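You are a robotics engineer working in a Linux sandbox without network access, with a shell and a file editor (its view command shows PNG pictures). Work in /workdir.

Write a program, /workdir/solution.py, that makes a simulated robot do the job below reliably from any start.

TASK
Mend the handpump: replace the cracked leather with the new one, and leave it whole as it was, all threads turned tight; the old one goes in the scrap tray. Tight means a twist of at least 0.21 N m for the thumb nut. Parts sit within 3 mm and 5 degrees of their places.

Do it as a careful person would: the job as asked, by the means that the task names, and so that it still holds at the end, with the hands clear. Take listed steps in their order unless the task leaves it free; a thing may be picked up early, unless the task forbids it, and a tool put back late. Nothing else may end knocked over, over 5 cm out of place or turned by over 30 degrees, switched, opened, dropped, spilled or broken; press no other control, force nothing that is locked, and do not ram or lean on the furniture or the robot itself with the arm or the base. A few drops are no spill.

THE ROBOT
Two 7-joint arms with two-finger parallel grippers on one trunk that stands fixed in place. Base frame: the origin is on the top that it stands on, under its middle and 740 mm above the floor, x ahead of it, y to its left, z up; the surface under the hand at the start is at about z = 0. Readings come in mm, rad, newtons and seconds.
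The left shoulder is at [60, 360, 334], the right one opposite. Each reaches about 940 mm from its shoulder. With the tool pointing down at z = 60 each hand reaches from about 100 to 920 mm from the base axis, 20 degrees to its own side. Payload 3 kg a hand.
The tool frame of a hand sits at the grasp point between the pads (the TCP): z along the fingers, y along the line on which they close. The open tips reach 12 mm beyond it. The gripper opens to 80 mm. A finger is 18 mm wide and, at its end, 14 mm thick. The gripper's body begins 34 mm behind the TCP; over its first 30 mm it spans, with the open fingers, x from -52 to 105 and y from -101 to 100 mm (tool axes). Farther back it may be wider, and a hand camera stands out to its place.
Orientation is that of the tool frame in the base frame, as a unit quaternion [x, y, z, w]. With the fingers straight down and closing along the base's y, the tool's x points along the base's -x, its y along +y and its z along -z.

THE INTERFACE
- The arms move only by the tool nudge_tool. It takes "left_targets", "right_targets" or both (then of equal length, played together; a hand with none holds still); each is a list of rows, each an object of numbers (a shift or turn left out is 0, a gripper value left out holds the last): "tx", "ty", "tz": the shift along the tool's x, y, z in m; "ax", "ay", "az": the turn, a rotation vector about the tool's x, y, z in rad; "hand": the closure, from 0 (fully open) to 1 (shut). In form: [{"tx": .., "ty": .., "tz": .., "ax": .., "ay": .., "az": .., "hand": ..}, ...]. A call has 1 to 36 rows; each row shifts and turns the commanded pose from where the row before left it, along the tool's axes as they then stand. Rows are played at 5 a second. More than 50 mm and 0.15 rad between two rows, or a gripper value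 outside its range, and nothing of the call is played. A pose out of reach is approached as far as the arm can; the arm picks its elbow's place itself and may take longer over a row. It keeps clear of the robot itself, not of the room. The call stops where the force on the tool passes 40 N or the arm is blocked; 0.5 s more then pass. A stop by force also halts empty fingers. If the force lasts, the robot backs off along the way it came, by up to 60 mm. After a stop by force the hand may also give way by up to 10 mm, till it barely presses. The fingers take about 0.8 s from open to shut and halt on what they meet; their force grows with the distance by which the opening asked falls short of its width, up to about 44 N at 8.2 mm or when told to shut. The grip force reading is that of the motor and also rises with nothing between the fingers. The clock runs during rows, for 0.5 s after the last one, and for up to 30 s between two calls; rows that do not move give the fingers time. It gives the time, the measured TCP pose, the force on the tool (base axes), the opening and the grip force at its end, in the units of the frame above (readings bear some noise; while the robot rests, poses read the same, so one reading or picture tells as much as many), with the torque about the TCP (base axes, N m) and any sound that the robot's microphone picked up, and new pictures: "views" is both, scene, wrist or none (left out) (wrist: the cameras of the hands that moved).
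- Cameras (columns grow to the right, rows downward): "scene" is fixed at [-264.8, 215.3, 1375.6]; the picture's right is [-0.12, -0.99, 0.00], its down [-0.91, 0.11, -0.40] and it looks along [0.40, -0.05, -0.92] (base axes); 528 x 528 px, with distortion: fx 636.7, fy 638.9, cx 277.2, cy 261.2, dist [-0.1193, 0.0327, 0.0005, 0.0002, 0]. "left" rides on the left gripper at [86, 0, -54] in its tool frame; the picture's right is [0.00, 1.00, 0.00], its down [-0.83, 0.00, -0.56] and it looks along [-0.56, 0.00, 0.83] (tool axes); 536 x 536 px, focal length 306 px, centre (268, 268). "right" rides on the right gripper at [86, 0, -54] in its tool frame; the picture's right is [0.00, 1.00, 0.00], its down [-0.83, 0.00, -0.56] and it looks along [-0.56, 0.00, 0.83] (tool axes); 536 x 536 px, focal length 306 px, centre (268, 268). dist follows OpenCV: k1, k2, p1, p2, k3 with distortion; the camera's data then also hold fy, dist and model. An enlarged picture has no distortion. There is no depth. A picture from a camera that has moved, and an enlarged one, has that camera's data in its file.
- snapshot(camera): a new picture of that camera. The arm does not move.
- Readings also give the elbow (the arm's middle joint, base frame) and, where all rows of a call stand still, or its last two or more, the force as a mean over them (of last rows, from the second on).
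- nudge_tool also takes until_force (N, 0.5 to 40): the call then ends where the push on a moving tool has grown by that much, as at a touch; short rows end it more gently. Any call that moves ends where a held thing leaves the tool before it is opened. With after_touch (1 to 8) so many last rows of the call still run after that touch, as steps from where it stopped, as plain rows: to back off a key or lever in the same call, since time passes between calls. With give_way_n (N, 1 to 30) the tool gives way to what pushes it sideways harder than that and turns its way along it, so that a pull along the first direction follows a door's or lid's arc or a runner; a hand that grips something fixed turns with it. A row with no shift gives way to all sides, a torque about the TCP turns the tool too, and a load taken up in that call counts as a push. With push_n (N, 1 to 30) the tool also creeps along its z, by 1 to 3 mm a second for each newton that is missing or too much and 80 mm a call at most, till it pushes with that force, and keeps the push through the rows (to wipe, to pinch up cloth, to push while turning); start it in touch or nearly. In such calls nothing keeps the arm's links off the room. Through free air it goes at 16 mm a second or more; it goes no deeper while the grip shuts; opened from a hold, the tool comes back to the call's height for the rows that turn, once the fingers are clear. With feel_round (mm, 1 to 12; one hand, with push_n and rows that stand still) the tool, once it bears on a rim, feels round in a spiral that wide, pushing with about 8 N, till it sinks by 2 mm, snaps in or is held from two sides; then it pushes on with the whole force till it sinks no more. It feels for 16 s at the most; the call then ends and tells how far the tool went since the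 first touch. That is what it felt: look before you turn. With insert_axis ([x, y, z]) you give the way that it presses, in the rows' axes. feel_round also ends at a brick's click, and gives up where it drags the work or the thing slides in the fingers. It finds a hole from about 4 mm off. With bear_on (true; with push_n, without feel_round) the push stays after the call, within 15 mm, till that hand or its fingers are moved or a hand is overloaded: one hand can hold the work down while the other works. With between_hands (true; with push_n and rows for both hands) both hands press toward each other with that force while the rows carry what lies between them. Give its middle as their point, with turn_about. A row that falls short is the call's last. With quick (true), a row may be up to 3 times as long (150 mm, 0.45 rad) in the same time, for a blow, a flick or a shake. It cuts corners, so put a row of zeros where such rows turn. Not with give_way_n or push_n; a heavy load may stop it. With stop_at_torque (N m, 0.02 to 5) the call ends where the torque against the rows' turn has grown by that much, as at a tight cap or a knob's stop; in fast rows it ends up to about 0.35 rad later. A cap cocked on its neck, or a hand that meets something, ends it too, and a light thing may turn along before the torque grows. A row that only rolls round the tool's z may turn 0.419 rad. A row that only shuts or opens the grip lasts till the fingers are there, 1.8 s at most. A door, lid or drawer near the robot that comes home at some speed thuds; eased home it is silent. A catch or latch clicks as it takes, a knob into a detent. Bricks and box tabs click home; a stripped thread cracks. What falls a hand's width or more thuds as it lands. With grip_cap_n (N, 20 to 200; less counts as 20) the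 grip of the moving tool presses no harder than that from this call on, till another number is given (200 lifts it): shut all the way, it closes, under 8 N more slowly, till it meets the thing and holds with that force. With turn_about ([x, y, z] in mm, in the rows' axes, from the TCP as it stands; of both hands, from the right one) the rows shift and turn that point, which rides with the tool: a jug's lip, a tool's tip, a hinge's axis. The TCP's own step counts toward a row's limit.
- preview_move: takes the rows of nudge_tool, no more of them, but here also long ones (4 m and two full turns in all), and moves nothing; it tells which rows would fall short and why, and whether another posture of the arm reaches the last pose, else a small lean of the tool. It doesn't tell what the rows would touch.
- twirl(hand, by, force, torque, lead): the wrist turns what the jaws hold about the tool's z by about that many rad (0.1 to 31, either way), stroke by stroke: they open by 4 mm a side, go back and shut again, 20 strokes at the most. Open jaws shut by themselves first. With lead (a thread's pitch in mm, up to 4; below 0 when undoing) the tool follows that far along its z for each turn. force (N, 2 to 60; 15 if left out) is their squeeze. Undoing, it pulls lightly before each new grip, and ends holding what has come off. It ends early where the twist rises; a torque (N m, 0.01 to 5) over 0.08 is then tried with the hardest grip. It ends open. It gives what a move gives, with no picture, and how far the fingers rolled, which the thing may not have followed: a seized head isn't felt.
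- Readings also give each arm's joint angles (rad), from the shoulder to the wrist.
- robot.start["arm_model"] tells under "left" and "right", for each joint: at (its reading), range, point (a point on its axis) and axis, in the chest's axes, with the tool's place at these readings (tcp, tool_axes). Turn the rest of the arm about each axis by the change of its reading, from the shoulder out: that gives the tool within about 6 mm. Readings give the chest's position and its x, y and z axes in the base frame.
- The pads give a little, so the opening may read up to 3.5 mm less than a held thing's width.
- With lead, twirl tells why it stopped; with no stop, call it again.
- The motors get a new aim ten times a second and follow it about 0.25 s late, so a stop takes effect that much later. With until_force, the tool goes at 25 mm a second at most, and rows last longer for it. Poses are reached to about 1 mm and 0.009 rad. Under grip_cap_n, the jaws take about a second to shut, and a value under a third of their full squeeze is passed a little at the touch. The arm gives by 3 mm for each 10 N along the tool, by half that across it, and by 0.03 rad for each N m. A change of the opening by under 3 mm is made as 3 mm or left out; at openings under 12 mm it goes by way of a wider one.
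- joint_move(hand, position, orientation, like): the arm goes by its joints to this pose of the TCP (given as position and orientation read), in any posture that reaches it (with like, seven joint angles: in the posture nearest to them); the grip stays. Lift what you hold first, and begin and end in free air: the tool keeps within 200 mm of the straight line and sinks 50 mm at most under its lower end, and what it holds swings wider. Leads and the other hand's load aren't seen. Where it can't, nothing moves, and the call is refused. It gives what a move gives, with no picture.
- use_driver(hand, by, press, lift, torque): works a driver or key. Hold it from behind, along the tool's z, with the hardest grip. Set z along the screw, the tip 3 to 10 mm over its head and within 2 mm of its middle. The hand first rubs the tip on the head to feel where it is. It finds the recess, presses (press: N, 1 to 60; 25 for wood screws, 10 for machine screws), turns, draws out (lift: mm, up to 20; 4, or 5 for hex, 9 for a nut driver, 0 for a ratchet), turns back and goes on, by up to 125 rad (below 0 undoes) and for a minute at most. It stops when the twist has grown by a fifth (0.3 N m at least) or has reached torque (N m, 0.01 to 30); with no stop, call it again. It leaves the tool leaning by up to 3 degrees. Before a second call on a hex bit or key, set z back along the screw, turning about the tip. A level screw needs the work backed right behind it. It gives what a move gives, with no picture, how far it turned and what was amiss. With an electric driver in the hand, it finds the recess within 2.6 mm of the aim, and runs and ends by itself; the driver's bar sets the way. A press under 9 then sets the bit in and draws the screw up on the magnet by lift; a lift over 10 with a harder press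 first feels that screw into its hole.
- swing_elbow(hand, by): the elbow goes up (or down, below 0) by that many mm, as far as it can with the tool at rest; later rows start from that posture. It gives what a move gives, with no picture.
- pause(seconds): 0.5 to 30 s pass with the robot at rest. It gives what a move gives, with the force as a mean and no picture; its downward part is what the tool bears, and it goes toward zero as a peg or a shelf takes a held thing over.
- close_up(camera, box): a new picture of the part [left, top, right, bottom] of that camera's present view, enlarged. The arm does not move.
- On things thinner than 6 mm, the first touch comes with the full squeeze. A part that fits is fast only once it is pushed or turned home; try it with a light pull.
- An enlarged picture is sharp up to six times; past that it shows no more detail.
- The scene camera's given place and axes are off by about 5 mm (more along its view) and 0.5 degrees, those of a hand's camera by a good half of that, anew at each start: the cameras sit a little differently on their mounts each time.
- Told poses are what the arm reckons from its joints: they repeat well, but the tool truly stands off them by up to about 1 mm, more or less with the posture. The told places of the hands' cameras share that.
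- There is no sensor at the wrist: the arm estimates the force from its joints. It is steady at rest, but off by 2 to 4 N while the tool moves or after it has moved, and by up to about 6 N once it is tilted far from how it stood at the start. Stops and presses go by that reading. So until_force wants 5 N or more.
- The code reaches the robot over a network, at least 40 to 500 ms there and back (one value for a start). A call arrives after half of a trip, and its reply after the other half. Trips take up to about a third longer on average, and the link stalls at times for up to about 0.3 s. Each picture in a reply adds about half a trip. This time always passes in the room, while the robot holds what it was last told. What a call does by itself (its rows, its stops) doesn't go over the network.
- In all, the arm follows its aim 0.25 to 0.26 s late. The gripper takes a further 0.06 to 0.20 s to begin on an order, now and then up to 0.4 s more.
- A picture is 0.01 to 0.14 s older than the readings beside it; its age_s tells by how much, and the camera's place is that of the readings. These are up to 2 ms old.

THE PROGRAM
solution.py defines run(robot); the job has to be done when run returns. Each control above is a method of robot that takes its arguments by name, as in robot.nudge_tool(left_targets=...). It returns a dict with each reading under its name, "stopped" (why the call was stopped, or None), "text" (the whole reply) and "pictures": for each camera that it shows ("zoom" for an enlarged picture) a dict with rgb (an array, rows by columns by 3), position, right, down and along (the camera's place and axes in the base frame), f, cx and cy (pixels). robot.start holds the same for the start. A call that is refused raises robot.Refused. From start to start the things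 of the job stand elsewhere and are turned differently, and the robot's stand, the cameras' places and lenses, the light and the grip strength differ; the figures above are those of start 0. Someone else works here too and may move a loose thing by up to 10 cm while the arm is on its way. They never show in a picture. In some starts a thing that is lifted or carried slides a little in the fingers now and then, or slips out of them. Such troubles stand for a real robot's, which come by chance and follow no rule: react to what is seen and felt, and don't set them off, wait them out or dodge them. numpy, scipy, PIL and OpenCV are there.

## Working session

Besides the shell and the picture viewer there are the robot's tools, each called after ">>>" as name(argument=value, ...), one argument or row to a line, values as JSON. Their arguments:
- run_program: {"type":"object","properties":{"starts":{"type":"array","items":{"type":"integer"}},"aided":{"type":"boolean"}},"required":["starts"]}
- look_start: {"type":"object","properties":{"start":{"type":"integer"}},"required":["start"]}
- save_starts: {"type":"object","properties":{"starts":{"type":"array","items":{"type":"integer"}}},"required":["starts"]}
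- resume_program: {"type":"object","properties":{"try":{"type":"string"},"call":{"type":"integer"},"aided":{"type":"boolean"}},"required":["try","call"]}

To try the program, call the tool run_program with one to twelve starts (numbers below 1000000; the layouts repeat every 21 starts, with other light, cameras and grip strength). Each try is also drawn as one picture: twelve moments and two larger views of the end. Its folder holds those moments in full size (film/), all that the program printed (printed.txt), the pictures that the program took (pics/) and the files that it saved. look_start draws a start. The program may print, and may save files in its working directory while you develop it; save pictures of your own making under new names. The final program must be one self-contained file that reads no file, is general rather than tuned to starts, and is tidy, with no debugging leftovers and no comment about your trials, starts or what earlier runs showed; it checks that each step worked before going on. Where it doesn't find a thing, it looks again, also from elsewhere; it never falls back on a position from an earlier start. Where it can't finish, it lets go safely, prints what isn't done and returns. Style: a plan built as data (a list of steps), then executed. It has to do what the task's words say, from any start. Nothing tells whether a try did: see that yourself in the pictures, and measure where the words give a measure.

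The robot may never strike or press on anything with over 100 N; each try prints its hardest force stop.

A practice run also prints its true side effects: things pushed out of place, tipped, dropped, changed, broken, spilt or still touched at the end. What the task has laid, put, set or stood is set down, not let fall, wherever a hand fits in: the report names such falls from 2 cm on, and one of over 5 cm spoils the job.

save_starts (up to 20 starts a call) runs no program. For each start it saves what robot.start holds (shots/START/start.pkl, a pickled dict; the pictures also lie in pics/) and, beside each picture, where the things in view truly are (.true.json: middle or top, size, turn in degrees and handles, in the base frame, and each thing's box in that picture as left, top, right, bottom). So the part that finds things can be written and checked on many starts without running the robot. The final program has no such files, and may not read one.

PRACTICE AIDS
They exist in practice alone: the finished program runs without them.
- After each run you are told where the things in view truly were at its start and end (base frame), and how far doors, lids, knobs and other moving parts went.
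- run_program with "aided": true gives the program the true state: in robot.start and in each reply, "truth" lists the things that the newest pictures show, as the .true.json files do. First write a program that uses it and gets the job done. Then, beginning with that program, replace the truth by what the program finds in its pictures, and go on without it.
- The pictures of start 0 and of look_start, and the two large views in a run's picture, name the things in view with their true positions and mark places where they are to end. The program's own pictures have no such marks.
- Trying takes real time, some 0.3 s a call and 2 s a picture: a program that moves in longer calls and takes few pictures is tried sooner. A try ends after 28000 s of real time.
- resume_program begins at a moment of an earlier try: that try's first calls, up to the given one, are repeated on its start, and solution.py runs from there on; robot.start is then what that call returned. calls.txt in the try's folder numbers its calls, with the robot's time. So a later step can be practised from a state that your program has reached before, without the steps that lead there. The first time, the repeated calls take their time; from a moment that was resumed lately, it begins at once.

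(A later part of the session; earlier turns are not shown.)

```bash
cd /workdir && cat src/d_*.py src/e_*.py
```

```text
# -------------------------------------------------------------------------------------- the things

# Each thing has its origin under its middle.  The x of the base, the pump and the leathers runs
# from stud to stud; their y points to the pump's lever and to the hinge of the leather's flap.
STUDS = (-62., 62.)
LEATHER_SEAT, PUMP_SEAT, NUT_SEAT, STUD_TOP, TRAY_FLOOR = 70., 74., 79., 95., 4.
THREAD = 7.5
PLATE = hull([(62, 0, 15.5), (0, 0, 30), (-62, 0, 15.5), (0, 0, 30)], 6.)
FLANGE = hull([(61.9, 0, 15.1), (0, 0, 30.2), (-61.9, 0, 15.1), (0, 0, 30.2)], 4.5)
BOARD = rectangle(100, 60, 2., 10.)
TRAY_RIM = rectangle(100, 55, 9., 10.)
SHEET = pose((0, -29, 132), turn('x', -27))

# solids: what it fills; balls: the same for a carried thing; period: the turn that leaves its
# outline the same; margin: how far on either side of an edge the coarse search compares colours.
Kind = namedtuple('Kind', 'edges solids balls period margin', defaults=((), (), 180., 6.))


def about(kind, pivot):
    """The same kind of thing with its origin at `pivot`."""
    back = inverse(pivot)

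    def edges(eye):
        rows = kind.edges(apply(pivot, eye))
        return np.c_[apply(back, rows[:, :3]), rows[:, 3:6] @ pivot[:3, :3], rows[:, 6:9] @ pivot[:3, :3], rows[:, 9]]
    return Kind(edges, placed(back, kind.solids))


def squashed(leather, width):
    """A leather as it looks in jaws that close along y: all of it narrows as much as its knob."""
    scale = np.array([1, min(1., width / 21.1), 1])

    def edges(eye):
        rows = leather.edges(eye / scale)
        return edge_rows(rows[:, :3] * scale, rows[:, 3:6], rows[:, 6:9], ANY)
    return Kind(edges, leather.solids[-1:])


def lying(tilt):
    """The pose of a nut that is tipped over by an angle, with its head over the origin."""
    axes = turn('y', tilt)
    return pose((-14 * axes[0, 2], 0, -(np.array([(8.3, 0, 0), (14, 0, 7), (14, 0, 21)]) @ axes[2]).min()), axes)


def footing(T):
    """The level pose under a nut that lies at T."""
    return T @ inverse(lying(tilt_of(T)))


def plate_solids(low, high):
    flank = [Solid(level(i * 28.9, j * 8.2, (low + high) / 2, -i * j * 13.5), np.array([31, 14, (high - low) / 2]), 0., 0.)
             for i in (1, -1) for j in (1, -1)]
    return flank + [block((-77.5, -15.5, low), (77.5, 15.5, high), 15.5), post(0, 0, 30, low, high)]


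def base_edges(eye):
    bolts = [silhouette(circle(i * 88, j * 47.5, 4.6, 8), 24, 28, eye, DARK) for i in (1, -1) for j in (1, -1)]
    studs = [flanks((x, 0, 81), (x, 0, 92), 4., eye, ANY) for x in STUDS]
    return np.concatenate([silhouette(BOARD, 0, 22, eye, WARM), *bolts, *studs])


def pump_edges(eye):
    holes = [hole(x, 4.4, 5, ANY) for x in STUDS]
    return np.concatenate([silhouette(FLANGE, 0, 5.1, eye, BRASS), *holes,
                           silhouette(circle(0, 0, 26.2, 24), 105.5, 116.6, eye, BRASS),
                           flanks((0, 0, 15), (0, 0, 90), 22.1, eye, BRASS, 10),
                           flanks((0, 0, 145), (0, 48, 149.6), 3.9, eye, ANY),
                           flanks((0, 56, 150.3), (0, 97, 154.3), 7.6, eye, ANY),
                           flanks((0, -30, 88.4), (0, -62, 89.7), 7.6, eye, BRASS)])


def leather_edges(tone):
    def edges(eye):
        holes = [hole(x, 5., 4, ANY) for x in STUDS]
        return np.concatenate([silhouette(PLATE, 0, 4, eye, tone), *holes,
                               silhouette(circle(0, 0, 11., 16), 4, 21, eye, ANY, (False, True))])
    return edges


def hinge_side(view, T):
    """Above 0 if a leather's flap has its hinge toward y: the dark cut is then on the other side."""
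    darkness = []
    for middle in (90, 270):
        points, normals = circle(0, 0, 19.7, 12, middle - 24, middle + 24)
        line = apply(T, points[:, None] + np.linspace(-4, 4, 33)[:, None] * normals[:, None] + 4 * UP)
        seen = view.sees(line[:, 16] + UP, placed(T, LEATHER_SOLIDS))
        profile = bilinear(view.channels[..., 0].copy(), view.project(line))[seen]
        darkness.append(np.median(np.median(profile, 1) - profile.min(1)) if seen.sum() > 3 else .2)
    return darkness[1] - darkness[0]


def nut_edges(eye):
    head, collar = circle(0, 0, 14.1, 28), circle(0, 0, 8.3, 18)
    rows = [silhouette(head, 7, 21, eye, DARK), flanks((0, 0, 9), (0, 0, 19), 14.4, eye, DARK, 5),
            silhouette(collar, 0, 7, eye, ANY, (True, False)), flanks((0, 0, 1.5), (0, 0, 5.5), 8.3, eye, ANY, 3)]
    if not 0 < eye[2] < 21:
        (points, normals), z = (head, 21) if eye[2] > 0 else (collar, 0)
        near = ((eye - points) * normals).sum(1) > 0
        rows += [rim((points[near], normals[near]), z, ANY, 0.), hole(0, 4.2, z, ANY)]
    return np.concatenate(rows)


def tray_edges(eye):
    return silhouette(TRAY_RIM, 0, 32, eye, RED)


def leaflet_edges(_):
    """Three sides of the sheet, and the outlines of three boards that are printed on it."""
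    lines = [(LIGHT, (-210, 149), (-210, -149), (210, -149), (210, 149)),
             (DARK, (77, -52), (77, -124), (192, -124), (192, -52), (77, -52)),
             (DARK, (-192, 53), (-106, 22), (-71, 50)), (DARK, (-44, -114), (18, -135), (43, -113))]
    rows = []
    for tone, *corners in lines:
        corners = apply(SHEET, [(x, 0, z) for x, z in corners])
        for a, b in zip(corners, corners[1:]):
            rows.append(segment(a, b, np.cross(SHEET[:3, 1], b - a), tone, int(np.linalg.norm(b - a) / 12) + 3)[1:-1])
    return np.concatenate(rows)


def finger_edges(width):
    def edges(_):
        rows = []
        for s in (1, -1):
            def at(x, y, z):
                return x, s * (width / 2 + y), z
            rows += [segment(at(9, 2.5, 8.3), at(9, 8, 8.3), (1, 0, 1), ANY),
                     segment(at(-9, 2, -6.15), at(-9, 8, -6.15), (-1, 0, -1), ANY),
                     segment(at(9, 9, 6.5), at(9, 9, -4.5), (0, s, 0), DARK, 12),
                     segment(at(6, 8.3, -6.3), at(-7, 8.3, -6.3), (0, s, 0), DARK, 12),
                     segment(at(9, 14.15, 6.5), at(9, 14.15, -4.5), (0, s, 0), ANY)]
        return np.concatenate(rows)
    return edges


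def hand_solids(width):
    """What of a hand stands in its own camera's way."""
    half = width / 2
    pads = [block((-9.5, s * (half + 7) - 7.7, -7), (9.5, s * (half + 7) + 7.7, 9)) for s in (1, -1)]
    fingers = [rod((0, s * (half + 11), -6), (0, s * (half + 34), -40), 12.5) for s in (1, -1)]
    return pads + fingers + [block((-22, -100, -90), (20, 100, -36))]


PLATE_BALLS = [(x, 0, 6, r) for x, r in ((-62, 18), (-35, 24), (0, 31), (35, 24), (62, 18))]
LEATHER_SOLIDS = plate_solids(0, 4) + [post(0, 0, 11, 4, 22)]

BASE = Kind(base_edges, [block((-100, -60, 0), (100, 60, 22.5)), post(0, 0, 36, 22, 34), post(0, 0, 25, 24, 62),
                         *plate_solids(60, 70), *[post(x, 0, 4, 70, STUD_TOP) for x in STUDS]], margin=8.)
PUMP = Kind(pump_edges,
            plate_solids(0, 5) + [post(0, 0, 22.5, 5, 105), post(0, 0, 26.3, 104, 117), post(0, 0, 18, 117, 124),
                                  block((-5, -8, 115), (5, 24, 148)), rod((0, -8, 144), (0, 54, 150), 4.),
                                  rod((0, 52, 150), (0, 101, 155), 8.), rod((0, 0, 89), (0, -74, 90), 8.),
                                  rod((0, -66, 90), (0, -73, 60), 8.5)],
            PLATE_BALLS + [(0, 0, z, 29) for z in (35, 70, 105)] + [(0, y, 140 + .15 * y, 16) for y in (0, 30, 60, 90)]
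            + [(0, -45, 86, 14), (0, -70, 76, 20)], 360.)
NEW_LEATHER = Kind(leather_edges(WARM), LEATHER_SOLIDS, PLATE_BALLS)
OLD_LEATHER = Kind(leather_edges(DARK), LEATHER_SOLIDS, PLATE_BALLS)
NUT = Kind(nut_edges, [post(0, 0, 8.3, 0, 7), post(0, 0, 14, 7, 21)], [(0, 0, 11, 18)], 1., 5.)
ASSEMBLY = [BASE, about(PUMP, level(0, 0, -PUMP_SEAT)), *[about(NUT, level(x, 0, -NUT_SEAT)) for x in STUDS]]
HANDPUMP = Kind(lambda eye: np.concatenate([part.edges(eye) for part in ASSEMBLY]),
                [s for part in ASSEMBLY for s in part.solids], period=360., margin=7.)
TRAY = Kind(tray_edges, [block((-100, -55, 0), (100, 55, TRAY_FLOOR), 9.)]
            + [block((-95, s * 53.5 - 1.5, 0), (95, s * 53.5 + 1.5, 32)) for s in (1, -1)]
            + [block((s * 98.5 - 1.5, -50, 0), (s * 98.5 + 1.5, 50, 32)) for s in (1, -1)], margin=8.)
LEAFLET = Kind(leaflet_edges, [*placed(SHEET, [block((-210, 1, -149), (210, 4, 149))]), block((-210, -25, 0), (210, 97, 130))],
               period=360., margin=9.)

BENCH = block((-2000, -2000, -500), (2000, 2000, 0))
WALLS = [block((595, -2000, 0), (1500, 2000, 2000)), block((-2000, -1500, 0), (2000, -545, 2000))]
MAST = [post(0, 0, 46, 0, 85), block((-100, -26, 84), (74, 26, 110)), rod((-8, 0, 100), (-190, 0, 860), 20),
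        block((-260, -110, 800), (-50, 110, 1000))]


def foot_solids(y):
    return [block((-95, y - 97, 0), (134, y + 97, 25), 45), block((-85, y - 80, 0), (128, y + 80, 90), 55),
            post(60, y, 62, 0, 300)]


def mast_fence(leeway):
    """About the room round the mast that the robot keeps its elbows out of."""
    return [rod((-56, 0, 300), (-190, 0, 860), 45. - 2 * leeway)]


def foot_fence(y, leeway):
    """About the room round an arm's foot that the robot keeps its hands out of."""
    *blocks, pillar = foot_solids(y)
    return placed(np.eye(4), blocks, 18. - leeway) + [pillar, post(60, y, 67, 0, 180)._replace(swell=30. - leeway)]


# ---------------------------------------------------------------------------------------- the arms

HAND_BALLS = np.array([(x, y, -46, 14) for x in (-10, 12) for y in np.linspace(-89, 89, 11)]
                      + [(0, y, z, 28) for y in np.linspace(-77, 77, 6) for z in (-62, -80)]
                      + [(x, y, z, 10) for x in (-44, -30) for y in (-10, 10) for z in (-50, -64)]
                      + [(0, 0, -95, 38), (0, 0, -130, 53), (60, 0, -127, 33), (55, 0, -82, 18)]
                      + [(88, y, -54, 23) for y in (-6, 6)], float)
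REST = np.array([.15, -.66, -.13, 2.31, .26, 1.99, .03])
LINK_MARGIN, JOINT_MARGIN, FARTHEST_BACK = 8., .06, -1.35


def finger_balls(width):
    finger = (3, 7, 6, 7), (-3, 7, 6, 7), (0, 9, -3, 10), (0, 13, -13, 11), (0, 22, -27, 13)
    return np.array([(x, s * (width / 2 + y), z, r) for s in (1, -1) for x, y, z, r in finger])


class Chain:
    """The kinematics of one arm for many postures at once, with balls that cover its links."""

    def __init__(self, start, side):
        model, chest = start['arm_model'][side], np.array(start['chest position'])
        self.home = np.array(model['at'])
        self.low, self.high = np.array(model['range']).T
        self.low[1] = max(self.low[1], FARTHEST_BACK)
        self.points, self.axes = np.array(model['point']) + chest, unit(model['axis'])
        self.tool = pose(model['tcp'] + chest, Rotation.from_matrix(np.array(model['tool_axes']).T).as_matrix())
        self.cross = np.array([np.cross(np.eye(3), a) for a in self.axes])
        shoulder, _, _, elbow, wrist, _, flange = self.points
        upper, down = unit(self.points[2] - shoulder), self.tool[:3, 2]
        fore = self.axes[4] * np.sign(self.axes[4] @ (wrist - elbow))
        aside = self.axes[5] * (1 if side == 'right' else -1)
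        flange = flange + down * ((wrist - flange) @ down)
        balls = [(0, shoulder + k * self.axes[1], 58) for k in (-70, 0, 70)]
        balls += [(link, shoulder + k * upper, 60) for link, k in ((1, 110), (1, 170), (2, 220), (2, 265))]
        balls += [(2, elbow + k * self.axes[3], 57) for k in (-55, 0, 55)]
        balls += [(3, wrist - k * fore, 58) for k in (320, 280, 230)]
        balls += [(4, wrist - k * fore + off * aside, r) for k, off, r in
                  ((185, 40, 48), (140, 75, 34), (100, 82, 34), (55, 82, 40), (0, 80, 50), (0, 35, 50))]
        balls += [(5, wrist - 5 * aside, 50), (5, (wrist + flange) / 2, 48)]
        balls += [(5, flange + k * down, 48) for k in (-35, 0, 35)]
        self.link, self.centres, self.radii = (np.array(part) for part in zip(*balls))

    def links(self, Q):
        change = (np.atleast_2d(Q) - self.home)[..., None, None]
        own = np.eye(3) + np.sin(change) * self.cross + (1 - np.cos(change)) * (self.cross @ self.cross)
        turns, shifts = [np.tile(np.eye(3), (len(own), 1, 1))], [np.zeros((len(own), 3))]
        for i in range(7):
            turns.append(turns[-1] @ own[:, i])
            shifts.append(shifts[-1] + (turns[-2] - turns[-1]) @ self.points[i])
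        return np.stack(turns[1:], 1), np.stack(shifts[1:], 1)

    def shape(self, Q):
        """The poses of the tool and the centres of the links' balls."""
        turns, shifts = self.links(Q)
        last = np.tile(np.eye(4), (len(turns), 1, 1))
        last[:, :3, :3], last[:, :3, 3] = turns[:, 6], shifts[:, 6]
        return last @ self.tool, np.einsum('nbij,bj->nbi', turns[:, self.link], self.centres) + shifts[:, self.link]

    def solve(self, Q, T, rounds):
        """The least changes of the postures Q that reach the poses T, and which of them arrive."""
        for done in range(rounds + 1):
            turns, shifts = self.links(Q)
            place = turns[:, 6] @ self.tool[:3, 3] + shifts[:, 6]
            twist = T[..., :3, :3] @ (turns[:, 6] @ self.tool[:3, :3]).transpose(0, 2, 1)
            error = np.c_[(T[..., :3, 3] - place) / 250, Rotation.from_matrix(twist).as_rotvec()]
            if done == rounds:
                return Q, np.linalg.norm(error, axis=1) < 2e-3
            axes = np.einsum('nkij,kj->nki', turns, self.axes)
            levers = place[:, None] - np.einsum('nkij,kj->nki', turns, self.points) - shifts
            columns = np.concatenate([np.cross(axes, levers) / 250, axes], 2)
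            step = (columns @ np.linalg.solve(columns.transpose(0, 2, 1) @ columns + 1e-4 * np.eye(6), error[..., None]))[..., 0]
            step /= np.maximum(1, 2 * np.abs(step).max(1, keepdims=True))
            Q = np.clip(Q + step, self.low + (rounds > 5) * .2, self.high - (rounds > 5) * .2)

    def solids(self, q):
        (tool,), (centres,) = self.shape(q)
        hand = placed(tool, [block((-55, -102, -150), (110, 102, 12), 40.)])
        return hand + [ball(c, r) for c, r in zip(centres, self.radii)]


class Room:
    """What one arm, with its jaws at some opening, has to keep clear of."""

    def __init__(self, chain, solids, opening, leeway):
        self.chain = chain
        self.solids, self.foot = Solids(solids), Solids(foot_fence(chain.points[0, 1], leeway))
        self.hand = np.r_[HAND_BALLS, finger_balls(opening)]
        self.pads = self.hand[:, 2] > -5

    def hand_gaps(self, T):
        gaps = self.solids.distance(riding(T, self.hand)) - self.hand[:, 3]
        return np.c_[gaps[:, self.pads].min(1), gaps[:, ~self.pads].min(1)]

    def hand_fits(self, stances):
        return self.hand_gaps(tool_pose(stances)).min(1) > 0

    def gaps(self, Q, load=None):
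        """Per posture, the clearances of pads, hand, links, own foot, own body, each joint and the load's balls."""
        chain = self.chain
        T, centres = chain.shape(Q)
        near, moving, far = chain.link <= 1, chain.link >= 1, chain.link >= 4
        outer = np.concatenate([centres[:, far], riding(T, self.hand)], 1), np.r_[chain.radii[far], self.hand[:, 3]]
        gaps = [*self.hand_gaps(T).T, self.solids.distance(centres[:, moving]) - chain.radii[moving] - LINK_MARGIN,
                self.foot.distance(outer[0]) - outer[1],
                np.linalg.norm(outer[0][:, :, None] - centres[:, None, near], axis=3) - outer[1][:, None] - chain.radii[near],
                *(100 * (np.minimum(Q - chain.low, chain.high - Q) - JOINT_MARGIN)).T]
        if load is not None:
            spots = riding(T, load)
            gaps += [np.minimum(self.solids.distance(spots), self.foot.distance(spots) + 12) - load[..., 3],
                     np.linalg.norm(spots[:, :, None] - centres[:, None], axis=3) - load[..., 3:] - chain.radii]
        return np.array([g.reshape(len(T), -1).min(1) for g in gaps]).T

    def gap(self, Q, load=None):
        """The least clearance in each posture; the pads have to come close to things, so theirs counts fourfold."""
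        gaps = self.gaps(Q, load)
        return np.minimum(4 * gaps[:, 0], gaps[:, 1:].min(1))

    def postures(self, stances, tries):
        """Clear postures that reach the stances, and the index of the stance of each."""
        index = np.repeat(np.arange(len(stances)), tries)
        seeds = RANDOM.uniform(self.chain.low, self.chain.high, (len(index), 7))
        seeds[::2, :6] = REST[:6] + RANDOM.normal(0, .6, seeds[::2, :6].shape)
        Q, arrived = self.chain.solve(seeds, tool_pose(stances[index]), 24)
        if arrived.any():
            arrived[arrived] = self.gap(Q[arrived]) > 0
        return Q[arrived], index[arrived]

    def follow(self, Q, ways, loads=None):
        """Track each way from its posture as the arm would: the last postures and the least clearances."""
        Q, gap = Q.copy(), np.full(len(Q), 50.)
        for leg in range(ways.shape[1] - 1):
            for stances in between(ways[:, leg], ways[:, leg + 1], 25., 10.) if len(Q) else ():
                live = np.flatnonzero(gap > 0)
                if len(live):
                    after, arrived = self.chain.solve(Q[live], tool_pose(stances[live]), 3)
                    smooth = arrived & (np.abs(after - Q[live]).max(1) < .4)
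                    room = self.gap(after, None if loads is None else loads[live])
                    Q[live], gap[live] = after, np.where(smooth, np.minimum(gap[live], room), -1.)
        return Q, gap

    def path(self, start, goal):
        """Postures from start to goal, between which the arm can go by its joints."""
        ends = np.array([start, goal])
        least, wanted = self.gaps(ends) - 1.5, np.array([1, 1, 1.3, .7, .7] + 7 * [.8])

        def clear(a, b):
            Q = np.linspace(a, b, 2 + int(np.abs(b - a).max() / .02))
            away = np.abs(Q[:, None] - ends).max(2, keepdims=True)
            return (self.gaps(Q) >= np.minimum((least + 2 * margin * wanted * away).min(1), margin * wanted)).all()

        def grow(tree, towards):
            branch = min(tree, key=lambda nodes: np.linalg.norm(nodes[-1] - towards))
            while True:
                length = np.abs(towards - branch[-1]).max()
                node = branch[-1] + (towards - branch[-1]) * min(1., .4 / max(length, 1e-9))
                if not clear(branch[-1], node):
                    return branch, False
                branch = branch + [node]
                tree.append(branch)
                if length <= .4:
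                    return branch, True

        trees = [[start]], [[goal]]
        for count, margin in enumerate(np.linspace(32., 8., 1200)):
            sample = ends[RANDOM.integers(2)] if count % 3 else REST
            sample = goal if count == 0 else sample + RANDOM.normal(0, RANDOM.uniform(.1, 1.), 7)
            grown, _ = grow(trees[count % 2], sample)
            joined, met = grow(trees[1 - count % 2], grown[-1])
            if met:
                nodes = (grown + joined[::-1])[::-1 if count % 2 else 1]
                kept = [0]
                while kept[-1] < len(nodes) - 1:
                    kept.append(next((j for j in range(len(nodes) - 1, kept[-1] + 1, -1)
                                      if clear(nodes[kept[-1]], nodes[j])), kept[-1] + 1))
                return [nodes[i] for i in kept]
        raise Trouble('there is no clear path for the arm')


class Arm:
    """One arm with its camera.  `aim` is the commanded pose, from which the rows of a move count."""

    def __init__(self, robot, side):
        self.robot, self.side, self.reading = robot, side, robot.start
        self.chain = Chain(robot.start, side)
        self.aim, self.stance = self.pose, stance_of(self.pose)
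        self.mount = inverse(self.pose) @ told_camera(robot.start['pictures'][side])

    def read(self, name):
        return np.array(self.reading[f'{self.side}_{name}'], float)

    @property
    def pose(self):
        return pose(self.read('position'), Rotation.from_quat(self.read('orientation')).as_matrix())

    @property
    def joints(self):
        return self.read('joint angles')

    @property
    def width(self):
        return float(self.read('gripper_width'))

    def forget_aim(self):
        self.aim, self.stance = self.pose, stance_of(self.pose, self.stance[3])

    def ask(self, control, **arguments):
        try:
            return getattr(self.robot, control)(**arguments)
        except self.robot.Refused as why:
            raise Trouble(f'{control} was refused: {why}') from None

    def pause(self, seconds=.5):
        self.reading = self.ask('pause', seconds=seconds)

    def rows(self, way, step, swing):
        """The rows for a way: stances to pass, and numbers, which are openings of the jaws.

        The robot keeps four decimals of a row, so each row makes up for the rounding of the last.
        """
        rows, aim, at = [], self.aim, self.stance
        for item in way:
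            if np.isscalar(item):
                rows.append({'hand': float(np.clip(1 - item / 80, 0, 1))})
                continue
            for at in between(at, item, step, swing):
                change = inverse(aim) @ tool_pose(at)
                values = np.r_[change[:3, 3] / 1000, Rotation.from_matrix(change[:3, :3]).as_rotvec()].round(4)
                aim = aim @ pose(1000 * values[:3], Rotation.from_rotvec(values[3:]).as_matrix())
                rows.append(dict(zip(('tx', 'ty', 'tz', 'ax', 'ay', 'az'), values.tolist())))
        return rows, aim, at

    def move(self, way, step=25., swing=8., **options):
        """Follow a way; tells why the arm stopped short of its end, if it did."""
        rows, self.aim, self.stance = self.rows(way, step, swing)
        for first in range(0, len(rows), 36):
            self.reading = self.ask('nudge_tool', **{f'{self.side}_targets': rows[first:first + 36]}, **options)
            why = self.reading['stopped'] or ('out of reach' in self.reading['text'] and 'out of reach')
            if why:
                self.forget_aim()
                return why
        return None

    def go(self, way, **options):
        why = self.move(way, **options)
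        if why:
            raise Trouble(f'the {self.side} arm stopped: {why}')

    def feel(self, target, force, step=2.):
        """Go straight and slowly towards a stance; tells whether something was met on the way."""
        line, aimed = unit((target - self.stance)[:3]), target
        why = self.move([target], step=step, until_force=force)
        if why and 'was asked' not in why:
            raise Trouble(f'the {self.side} arm stopped: {why}')
        if why:
            self.stance = shifted(aimed, line * (line @ (self.pose[:3, 3] - aimed[:3])))
            self.aim = tool_pose(self.stance)
        return bool(why)

    def lower(self, target, depth=5.):
        """Feel down to a stance and a little beyond; tells how far above it something bore the hand."""
        for force in (8., 13.):
            if not self.feel(raised(target, -depth), force) or self.pose[2, 3] < target[2] + 3:
                break
        return self.pose[2, 3] - target[2]

    def reaches(self, way):
        rows = self.rows(way, 200., 30.)[0][:36]
        return 'every row is in reach' in self.ask('preview_move', **{f'{self.side}_targets': rows})['text']

    def travel(self, path):
        """Go by the joints through postures, in hops short enough to be made as they are planned.

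        Tells whether the tool arrived; the robot may decline a hop, or end it in a posture of its own.
        """
        planned = path[0]
        for a, b in zip(path, path[1:]):
            tools = self.chain.shape(np.linspace(a, b, 20))[0]
            length = np.linalg.norm(np.diff(tools[:, :3, 3], axis=0), axis=1).sum()
            for q in np.linspace(a, b, 2 + int(max(length / 280, np.abs(b - a).max() / 1.3)))[1:]:
                if np.abs(self.joints - planned).max() > .12:
                    return False
                T, planned = self.chain.shape(q)[0][0], q
                try:
                    self.reading = self.ask('joint_move', hand=self.side, position=T[:3, 3].tolist(), like=q.tolist(),
                                            orientation=Rotation.from_matrix(T[:3, :3]).as_quat().tolist())
                except Trouble:
                    return False
                self.aim, self.stance = T, stance_of(T)
                if self.reading['stopped']:
                    self.forget_aim()
                    raise Trouble(f"the {self.side} arm stopped: {self.reading['stopped']}")
        return True

    def look(self, centre=None, radius=0.):
        """A view of all that the camera sees, or an enlarged one of a ball; None if that is out of sight."""
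        if centre is None:
            picture = self.ask('snapshot', camera=self.side)['pictures'][self.side]
        else:
            whole = self.robot.start['pictures'][self.side]
            x, y, depth = apply(inverse(self.pose @ self.mount), centre)
            size = whole['rgb'].shape[0]
            middle = np.array([whole['cx'], whole['cy']]) + whole['f'] * np.array([x, y]) / max(depth, 1.)
            if middle.min() < 0 or middle.max() > size:
                return None
            half = int(np.clip(whole['f'] * radius * np.linalg.norm([x, y, depth]) / depth ** 2, size / 12, size / 2))
            corner = np.clip(middle - half, 0, size - 2 * half).astype(int)
            picture = self.ask('close_up', camera=self.side, box=[*corner.tolist(), *(corner + 2 * half).tolist()])['pictures']['zoom']
        return View(picture, self.pose @ self.mount, placed(self.pose, hand_solids(self.width)))

    def calibrate(self):
        """Find how the camera truly sits, from where it sees the open fingers."""
        self.go([80., 80.])
        view = self.look()
        view.screens = []
        found = fit([view], Kind(finger_edges(80.)), self.pose, (10, 10, 10, 0, 0, 0), (3, 3, 3, .3, .3, .3))
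        if found.share < .7:
            raise Trouble(f'the {self.side} camera does not see its fingers')
        self.mount = inverse(found.pose) @ view.camera

    def true_camera(self, seen, true):
        """Turn the camera about the TCP, so that it sees a far point where that truly is."""
        seen, true = apply(inverse(self.pose), [seen, true])
        self.mount = pose(axes=Rotation.align_vectors([true], [seen])[0].as_matrix()) @ self.mount
```

```bash
cd /workdir && cat src/f_*.py src/g_*.py
```

```text
# ------------------------------------------------------------------------------------------ routes

# How a thing is held: the TCP's height over its bottom, the least and greatest width there, the
# jaws' opening on the way in, their force, the lift that frees it from the studs, the height that
# the hand keeps over it while it comes near, and its grips (azimuth, lean, half a stroke, cost).
# The hand is too wide to stand upright beside the barrel, so it leans away from the pump at a nut.
# A gripped leather narrows, so its holes fit the studs only if the jaws close gently and across it.
Hold = namedtuple('Hold', 'height widths opening force rise headroom grips')
NUT_HOLD = Hold(17.5, (18., 31.), 40., 200., 16., 0.,
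                [(a, lean, 0, cost) for a in range(0, 360, 10) for lean, cost in ((25, 0), (-45, 1.5), (45, 2))])
NUT_TURNING = NUT_HOLD._replace(rise=11., grips=[(a + 180 * (lean < 0), lean, half, 150 / half + abs(a) / 200 + cost)
                                                 for lean, cost in ((25, 0), (38, .8), (-50, 1.2))
                                                 for a in range(-60, 61, 6) for half in (50, 45, 40, 34, 27, 21, 16)])
LEATHER_LEANS = 0, -12, 10, 16, 22, -25, -38
LEATHER_HOLD = Hold(19.2, (16., 25.), 44., 20., 42., 0.,
                    [(a, lean, 0, abs(lean) / 25) for a in range(0, 360, 10) for lean in LEATHER_LEANS])
LEATHER_ON_STUDS = LEATHER_HOLD._replace(grips=[(side + a, lean, 0, (a / 12) ** 2 + abs(lean) / 25)
                                                for side in (0, 180) for a in range(-20, 21, 5) for lean in LEATHER_LEANS])
PUMP_HOLD = Hold(112., (47., 57.), 76., 200., 42., 40.,
                 [(a, lean, 0, cost) for a in range(0, 360, 15) for lean, cost in ((-55, 0), (-48, .2), (-65, 2), (55, 3))])

THINGS = {'handpump': (HANDPUMP, None), 'base': (BASE, None), 'tray': (TRAY, None), 'leaflet': (LEAFLET, None),
          'pump': (PUMP, PUMP_HOLD), 'right nut': (NUT, NUT_HOLD), 'left nut': (NUT, NUT_HOLD),
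          'cracked leather': (OLD_LEATHER, LEATHER_HOLD), 'new leather': (NEW_LEATHER, LEATHER_HOLD)}
SEATS = {'pump': level(0, 0, PUMP_SEAT), 'right nut': level(STUDS[1], 0, NUT_SEAT), 'left nut': level(STUDS[0], 0, NUT_SEAT, 180),
         'cracked leather': level(0, 0, LEATHER_SEAT), 'new leather': level(0, 0, LEATHER_SEAT)}
GATE, ASKEW = 70., 4.

Grip = namedtuple('Grip', 'pose stance half cost')
Taking = namedtuple('Taking', 'cost grip first last')
# One end of a route: the thing's pose there, the arm's posture at the gate, and the hand's stances:
# at the gate with open jaws, gripping, with the thing lifted clear, and at carrying height.
End = namedtuple('End', 'pose posture gate grip lifted over')
Route = namedtuple('Route', 'cost arm near far')


def gate_of(s, hold):
    """The stance from which the hand comes in to a grip."""
    return raised(backed(s, GATE), hold.headroom)


def grips_on(kind, hold, T):
    """The grips on a thing at T.  If it lies askew, the jaws close along the line about which it is tipped."""
    tilt, slope = tilt_of(T), np.degrees(np.arctan2(T[1, 2], T[0, 2]))
    if tilt < ASKEW:
        return [Grip(T, stance(T[:3, 3] + hold.height * UP, yaw_of(T) + a, lean), *rest) for a, lean, *rest in hold.grips]
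    if kind is not NUT:
        places = [(T, apply(T, hold.height * UP), slope + a, 0.) for a in (0, 180)]
    elif tilt > 170:
        feet = [footing(T) @ level(0, 0, 0, yaw) for yaw in range(0, 360, 20)]
        places = [(F @ lying(tilt), apply(F, hold.height * UP), yaw_of(F) + a, 0.) for F in feet for a in (0, 180)]
    else:
        places = [(T, apply(footing(T), hold.height * UP), slope + a, 0.) for a in (0, 180)]
        places += [(T, apply(footing(T), (-3.5, 0, 16)), slope + a, 2.) for a in (90, 270) if tilt > 80]
    return [Grip(pose_, stance(place, azimuth, lean), 0, cost) for pose_, place, azimuth, cost in places
            for lean in (-50, -38, -25, -12, 0, 12, 25)]


def stance_for(T, held, azimuth):
    """The stance that brings a thing to T if it has the pose `held` in the tool's frame."""
    s = stance_of(T @ inverse(held), azimuth)
    return shifted(s, T[:3, 3] - (tool_pose(s) @ held)[:3, 3])


def tightness(gap):
    return np.maximum(0, 1 - gap / 14) ** 2


def awkwardness(Q):
    return .1 * np.linalg.norm((Q - REST)[:, :6], axis=1)


def takings(room, room_with_thing, hold, grips, variety):
    """The ways to make one of the grips, turn the thing and lift it, the cheapest first."""
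    ways = np.array([[gate_of(s, hold), backed(s, GATE - 15), s, swung(s, -half), swung(s, half),
                      *[raised(swung(s, k * half), hold.rise) for k in (1, -1, 0)]] for _, s, half, _ in grips])
    costs = np.array([grip.cost for grip in grips]) + variety * RANDOM.random(len(grips))
    fitting = np.flatnonzero(np.all([room_with_thing.hand_fits(ways[:, k]) for k in range(5)], 0))
    if not len(fitting):
        return []
    first, index = room_with_thing.postures(ways[fitting, 0], int(np.clip(1500 / len(fitting), 10, 60)))
    last, gap = room_with_thing.follow(first, ways[fitting[index], :5])
    first, last, index, gap = (a[gap > 0] for a in (first, last, fitting[index], gap))
    last, lift_gap = room.follow(last, ways[index, 4:])
    costs = costs[index] + tightness(np.minimum(gap, lift_gap)) + awkwardness(first)
    return [Taking(costs[i], grips[index[i]], first[i], last[i]) for i in np.argsort(costs) if lift_gap[i] > 0]


def draft_route(name, taking, far):
    """The stances of a carry from a taking to the pose `far`, and their cost; None if the grip does not suit."""
    kind, hold = THINGS[name]
    a = taking.grip.stance
    held = inverse(tool_pose(a)) @ taking.grip.pose
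    b = stance_for(far, held, a[3])
    if abs((far @ inverse(held))[2, 1]) > .14 or abs(b[4]) > 66:
        return None
    b[3] -= 360 * np.sign(b[3] - a[3]) * (RANDOM.random() < .2)
    lifted, extra = raised(a, hold.rise), RANDOM.choice([0, 0, 35, 70, 130])
    leave = shifted(lifted, extra * UP + (kind is NUT) * (35 * np.sign(a[4]) * heading(a[3]) + 15 * UP))
    arrive = raised(b, RANDOM.choice([45, 75, max(45, leave[2] - b[2])]))
    balls = np.array(kind.balls, float)
    return (taking.cost + abs(b[3] - a[3]) / 200 + (extra + arrive[2] - b[2]) / 200 + .3 * RANDOM.random(),
            [gate_of(a, hold), a, lifted, leave, arrive, b, backed(b, GATE), gate_of(b, hold)],
            np.c_[apply(held, balls[:, :3]), balls[:, 3]])


def best_route(arm, room, taken, name, fars):
    """The cheapest of a sample of routes from one of the takings to one of `fars` (pose, cost)."""
    drafts = []
    for _ in range(2000 if taken and fars else 0):
        taking = taken[int(len(taken) * RANDOM.random() ** 2.5)]
        far, far_cost = fars[int(len(fars) * RANDOM.random() ** 2)]
        draft = draft_route(name, taking, far)
        if draft:
            drafts.append((draft[0] + far_cost, *draft[1:], taking.first, taking.last, taking.grip.pose, far))
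    drafts.sort(key=lambda draft: draft[0])
    for batch in filter(None, (drafts[:150], drafts[150:400], drafts[400:800], drafts[800:1400], drafts[1400:])):
        costs, ways, loads, firsts, Q, nears, poses = (np.array(part) for part in zip(*batch))
        live = np.flatnonzero(np.all([room.hand_fits(ways[:, k]) for k in range(3, 8)], 0))
        gaps = np.full(len(batch), 50.)
        for legs, loaded in ((slice(2, 4), False), (slice(3, 5), True), (slice(4, 8), False)):
            Q[live], gap = room.follow(Q[live], ways[live, legs], loads[live] if loaded else None)
            gaps[live], live = np.minimum(gaps[live], gap), live[gap > 0]
        if len(live):
            costs += tightness(gaps) + awkwardness(Q)
            i = live[costs[live].argmin()]
            way = ways[i]
            return Route(costs[i], arm, End(nears[i], firsts[i], *way[:4]),
                         End(poses[i], Q[i], way[7], way[5], raised(way[5], 33), way[4]))
    return None


def free_spots(kind, solids, origin):
    """Poses (with costs, the cheapest first) in which a thing can stand on the bench."""
    poses = np.array([level(x, y, 0, yaw) for x in range(90, 421, 30) for y in range(-420, 451, 30) for yaw in range(0, 360, 30)])
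    balls = np.array(kind.balls + [(0, 0, 110, 30)], float)
    free = (Solids(solids).distance(riding(poses, balls)) - balls[:, 3]).min(1)
    wanted = 55 if kind is NUT else 80
    cost = np.linalg.norm(poses[:, :2, 3] - origin[:2, 3], axis=1) / 250 + np.maximum(wanted - free, 0) / 20
    return [(poses[i], cost[i]) for i in np.argsort(cost) if free[i] > 15][:1500]


# ---------------------------------------------------------------------------------- what is where

FOUND, SURE = .55, .7
NUT_LIES = [(0., 0.), (180., 0.)] + [(tilt, yaw) for tilt in (51., 90.) for yaw in range(0, 360, 45)]


def best(fits, guess=None):
    return max(fits, key=lambda found: found.evidence, default=Fit(guess, 0, 0))


def settled(solids, poses, points):
    """The poses let down from the height of the studs till one of the points meets the bench or a solid."""
    spots = riding(poses, np.array(points, float))
    corner = spots[..., :2].min((0, 1))
    cells = np.rint((spots[..., :2] - corner) / 4).astype(int)
    grid = corner + 4 * np.moveaxis(np.indices(cells.max((0, 1)) + 1), 0, -1)
    tops = np.max([z * (solids.distance(np.insert(grid, 2, z, axis=2)) < 1.6) for z in np.arange(4., 100., 4.)], 0)
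    poses = poses.copy()
    poses[:, 2, 3] += (tops[cells[..., 0], cells[..., 1]] - spots[..., 2]).max(1)
    return poses


class Scene:
    """The arms and the things: `at` holds their poses, `lost` those that have to be searched for,
    `dropped` those that fell or toppled, and `felt` the places at which the studs were felt."""

    def __init__(self, robot):
        self.arms = [Arm(robot, side) for side in SIDES]
        self.at, self.felt = {}, {}
        self.lost, self.dropped = set(), set()

    def seat(self, name):
        return self.at['base'] @ SEATS[name]

    def rests_on_studs(self, name):
        """The pose of a thing that is put over the studs and let go."""
        return pose(THREAD * (THINGS[name][0] is NUT) * UP) @ self.seat(name)

    def on_studs(self, name, T):
        off = inverse(self.seat(name)) @ T
        return np.linalg.norm(off[:2, 3]) < 6 and -3 < off[2, 3] < THREAD + 3 and tilt_of(T) < ASKEW

    def seated(self, name):
        return name in SEATS and name in self.at and name not in self.lost and self.on_studs(name, self.at[name])

    def note_stud(self, name, place):
        """Set the base, and what sits on it, by the places at which its studs were felt."""
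        self.felt[name] = np.r_[place[:2], 0.]
        if len(self.felt) == 2:
            line = self.felt['right nut'] - self.felt['left nut']
            change = level(*sum(self.felt.values()) / 2, np.degrees(np.arctan2(line[1], line[0]))) @ inverse(self.at['base'])
        else:
            change = pose((self.felt[name] - self.seat(name)[:3, 3]) * [1, 1, 0])
        for part in [part for part in self.at if self.seated(part)] + ['base']:
            self.at[part] = change @ self.at[part]

    def solids(self, *but):
        return MAST + [s for name, T in self.at.items() if name not in but for s in placed(T, THINGS[name][0].solids)]

    def screens(self, *but):
        return self.solids(*but) + [s for arm in self.arms for s in foot_solids(arm.chain.points[0, 1])]

    # Going about

    def room(self, arm, opening, but=None, more=(), leeway=0.):
        other = self.arms[arm is self.arms[0]]
        robot = [*mast_fence(leeway), *foot_fence(other.chain.points[0, 1], leeway),
                 *placed(np.eye(4), other.chain.solids(other.joints), 13. - leeway / 2)]
        leaflet = (placed(self.at['leaflet'], LEAFLET.solids, 14. - leeway / 2) if 'leaflet' in self.at
                   else [block((140, -2000, 0), (2000, 2000, 275))])
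        return Room(arm.chain, [BENCH, *WALLS, *robot, *leaflet, *more, *self.solids(but, 'leaflet')], opening, leeway)

    def travel(self, arm, posture):
        """Take an arm to a posture; where the robot goes otherwise than planned, plan anew by way of a freer one."""
        room = self.room(arm, arm.width)
        for attempt in range(6):
            before = arm.joints
            if arm.travel(room.path(before, posture)):
                return
            if attempt or np.abs(arm.joints - before).max() < .01:
                near = arm.joints + RANDOM.normal(0, .25, (200, 7))
                arm.travel(room.path(arm.joints, near[np.minimum(room.gaps(near), 60).prod(1, where=room.gaps(near) > 0).argmax()]))
        raise Trouble(f'the {arm.side} arm does not get there')

    def rest(self):
        for arm in sorted(self.arms, key=lambda arm: arm.pose[2, 3]):
            if max(apart(arm.pose, arm.chain.shape(REST)[0][0])) > 4:
                self.travel(arm, REST)

    # Seeing

    def fit_standing(self, views, name, guess, wider=1.):
        """A thing's pose at the height and tilt of the guess, by the view that shows it best."""
        kind, foot = THINGS[name][0], level(*guess[:3, 3])
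        spin = 0. if kind is NUT and abs(guess[2, 2]) > .99 else 25. if kind is NUT else 5. * wider
        pivot = inverse(guess) @ foot
        fits = [fit([view], about(kind, pivot), foot, (6 * wider, 6 * wider, 0, 0, 0, spin), (5, 5, .01, .01, .01, .01 + spin),
                    self.screens(name)) for view in views]
        good = [found for found in fits if found.evidence > 0] or [best(fits, foot)]
        return Fit(best(good).pose @ inverse(pivot), sum(f.found for f in good), sum(f.missed for f in good))

    def fit_thing(self, views, name, guess, wider=1.):
        """Refine a thing's pose.  What has fallen may lie askew, and a nut in any of its stable ways."""
        kind = THINGS[name][0]
        if kind is NUT and name in self.dropped and not self.on_studs(name, guess):
            return best(self.fit_standing(views, name, footing(guess) @ level(0, 0, 0, yaw) @ lying(tilt), wider)
                        for tilt, yaw in NUT_LIES)
        if kind is NUT or tilt_of(guess) < ASKEW:
            return self.fit_standing(views, name, guess, wider)
        return fit(views, kind, guess, wider * np.array([6, 6, 6, 10, 6, 6]), (6, 6, 6, 10, 6, 6), self.screens(name))

    def examine(self, arms, name, guess, wider=1.):
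        """Fit a thing in enlarged pictures; of the new leather, also tell which way its hinge points."""
        points = apply(guess, THINGS[name][0].edges(1e6 * UP)[:, :3])
        centre = (points.min(0) + points.max(0)) / 2
        radius = np.linalg.norm(points - centre, axis=1).max() + 16 * wider
        views = list(filter(None, (arm.look(centre, radius) for arm in arms)))
        found = self.fit_thing(views, name, guess, wider)
        if name == 'new leather' and sum(hinge_side(view, found.pose) for view in views) < -.05:
            return found._replace(pose=found.pose @ level(0, 0, 0, 180))
        return found

    def fallen_poses(self, name, views):
        """The likeliest poses of a fallen thing that lies on or against something near where it fell."""
        kind, above = THINGS[name][0], level(*self.at[name][:2, 3], 30)
        changes = RANDOM.uniform(-1, 1, (60000, 6)) * [130, 130, 0, 0, 0, 90 * (kind is not NUT)]
        tilts = RANDOM.normal(0, 1, (60000, 6)) * [0, 0, 0, 24, 14, 0] * (kind is not NUT)
        poses = nudged(above, changes) @ nudged(np.eye(4), tilts.clip(-50, 50))
        poses = settled(Solids(self.screens(name)), poses, [(0, 0, 0)] if kind is NUT else PLATE[0][::3])
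        scores = sum(Probe(view, kind, above, []).contrast(poses, 6.) for view in views)
        chosen = []
        for T in poses[np.argsort(-scores)[:400]]:
            if all(np.abs(apply(T, PLATE[0]) - apply(other, PLATE[0])).max() > 18 for other in chosen):
                chosen.append(T)
        return chosen[:4 if kind is NUT else 12]

    def seek(self, name, arms, views):
        """Search the whole bench for a thing."""
        kind = THINGS[name][0]
        known, inner = Solids(self.screens(name)), kind.edges(1e6 * UP)[:, :3] * [.85, .85, 1] + UP
        guesses = [T for T in search(views, kind, (-120, -560), (620, 640), 0.)
                   if (known.distance(apply(T, inner)) > 0).mean() > .95][:6]
        if name in SEATS:
            guesses = [settled(known, T[None], [(0, 0, 0)])[0] for T in guesses] + [self.rests_on_studs(name)]
        if name in self.at:
            guesses += [self.at[name]]
        if name in self.dropped and kind is not PUMP:
            guesses += self.fallen_poses(name, views)
        rough = [(self.fit_standing if kind is NUT else self.fit_thing)(views, name, T, 1.5) for T in guesses]
        rough = sorted((found for found in rough if found.share > .35), key=lambda found: -found.evidence)
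        found = best(self.examine(arms, name, found.pose) for found in rough[:3])
        if found.share < FOUND or found.evidence < 10:
            return False
        self.note_pose(name, found.pose)
        self.lost.discard(name)
        return True

    def note_pose(self, name, T):
        """Note where a thing was seen; if it sits on the studs, they tell that better than a picture."""
        if name in SEATS and self.on_studs(name, T):
            turned = THINGS[name][0] is not NUT and abs(wrap(yaw_of(T) - yaw_of(self.seat(name)))) > 90
            T = self.at[name] if self.seated(name) else self.rests_on_studs(name) @ level(0, 0, 0, 180 * turned)
        self.at[name] = T

    def still_there(self, name, views):
        found = self.fit_standing(views, name, self.at[name])
        if found.missed and (found.share < SURE or THINGS[name][0] is NUT):
            found = self.examine(self.arms, name, self.at[name])
        if found.share > FOUND:
            self.note_pose(name, found.pose)
        return found.share > FOUND or not found.missed

    def survey(self, names):
        """Check from the resting arms that things are where they were, and search for those that are not."""
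        self.rest()
        views = [arm.look() for arm in self.arms]
        self.lost.update(name for name in names if name not in self.at)
        for name in sorted(names, key=lambda name: name in self.lost):
            if name not in self.lost and self.still_there(name, views):
                continue
            if not self.seek(name, self.arms, views) and name in self.lost and not self.look_around(name):
                raise Trouble(f'the {name} is not to be seen')

    def look_around(self, name):
        """Search for a thing from other places over the bench."""
        for arm, sign in zip(self.arms, (1, -1)):
            for x, y in ((290, 100), (200, 20), (440, 150), (420, 380)):
                Q, _ = self.room(arm, arm.width).postures(np.array([stance((x, sign * y, 400), 180, -25)]), 20)
                if len(Q):
                    self.travel(arm, Q[awkwardness(Q).argmin()])
                    if self.seek(name, [arm], [arm.look()]):
                        self.rest()
                        return True
            self.rest()
        return False

    def see_held(self, arm, name, held, view):
        """The pose of a held thing in the tool's frame as the view shows it, or `held` if it does not."""
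        kind, hold = THINGS[name]
        jaws = level(*arm.pose[:3, 3], arm.stance[3])
        pivot = inverse(arm.pose @ held) @ jaws
        shape = squashed(about(kind, pivot), arm.width) if hold is LEATHER_HOLD else about(kind, pivot)
        spin = np.array([1, 1, 1, 1, 1, kind is not NUT])
        slack = .01 + spin * [2, .7, 1.5, 1, 3, 2]
        kept = fit([view], shape, jaws, spin * [1.5, .5, 1.5, 0, 2, 2], slack, self.screens(name))
        slid = best(fit([view], shape, pose(-depth * UP) @ jaws, spin * [4, 1, 4, 2, 10, 5], 2 * slack, self.screens(name))
                    for depth in (0, 6, 12))
        found = slid if slid.evidence > kept.evidence + 8 else kept
        return inverse(arm.pose) @ found.pose @ inverse(pivot) if found.share > SURE else held

    def see_base(self, arm, name, held, view):
        """The base as a view shows it that also shows the held thing, so that the errors of both cancel."""
        screens = self.screens(name, 'base') + placed(arm.pose @ held, THINGS[name][0].solids)
        found = fit([view], BASE, self.at['base'], (2, 2, 0, 0, 0, 0), (1.5, 1.5, .3, .01, .01, .5), screens)
        return found.pose if found.share > SURE and found.found > 20 else self.at['base']
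```

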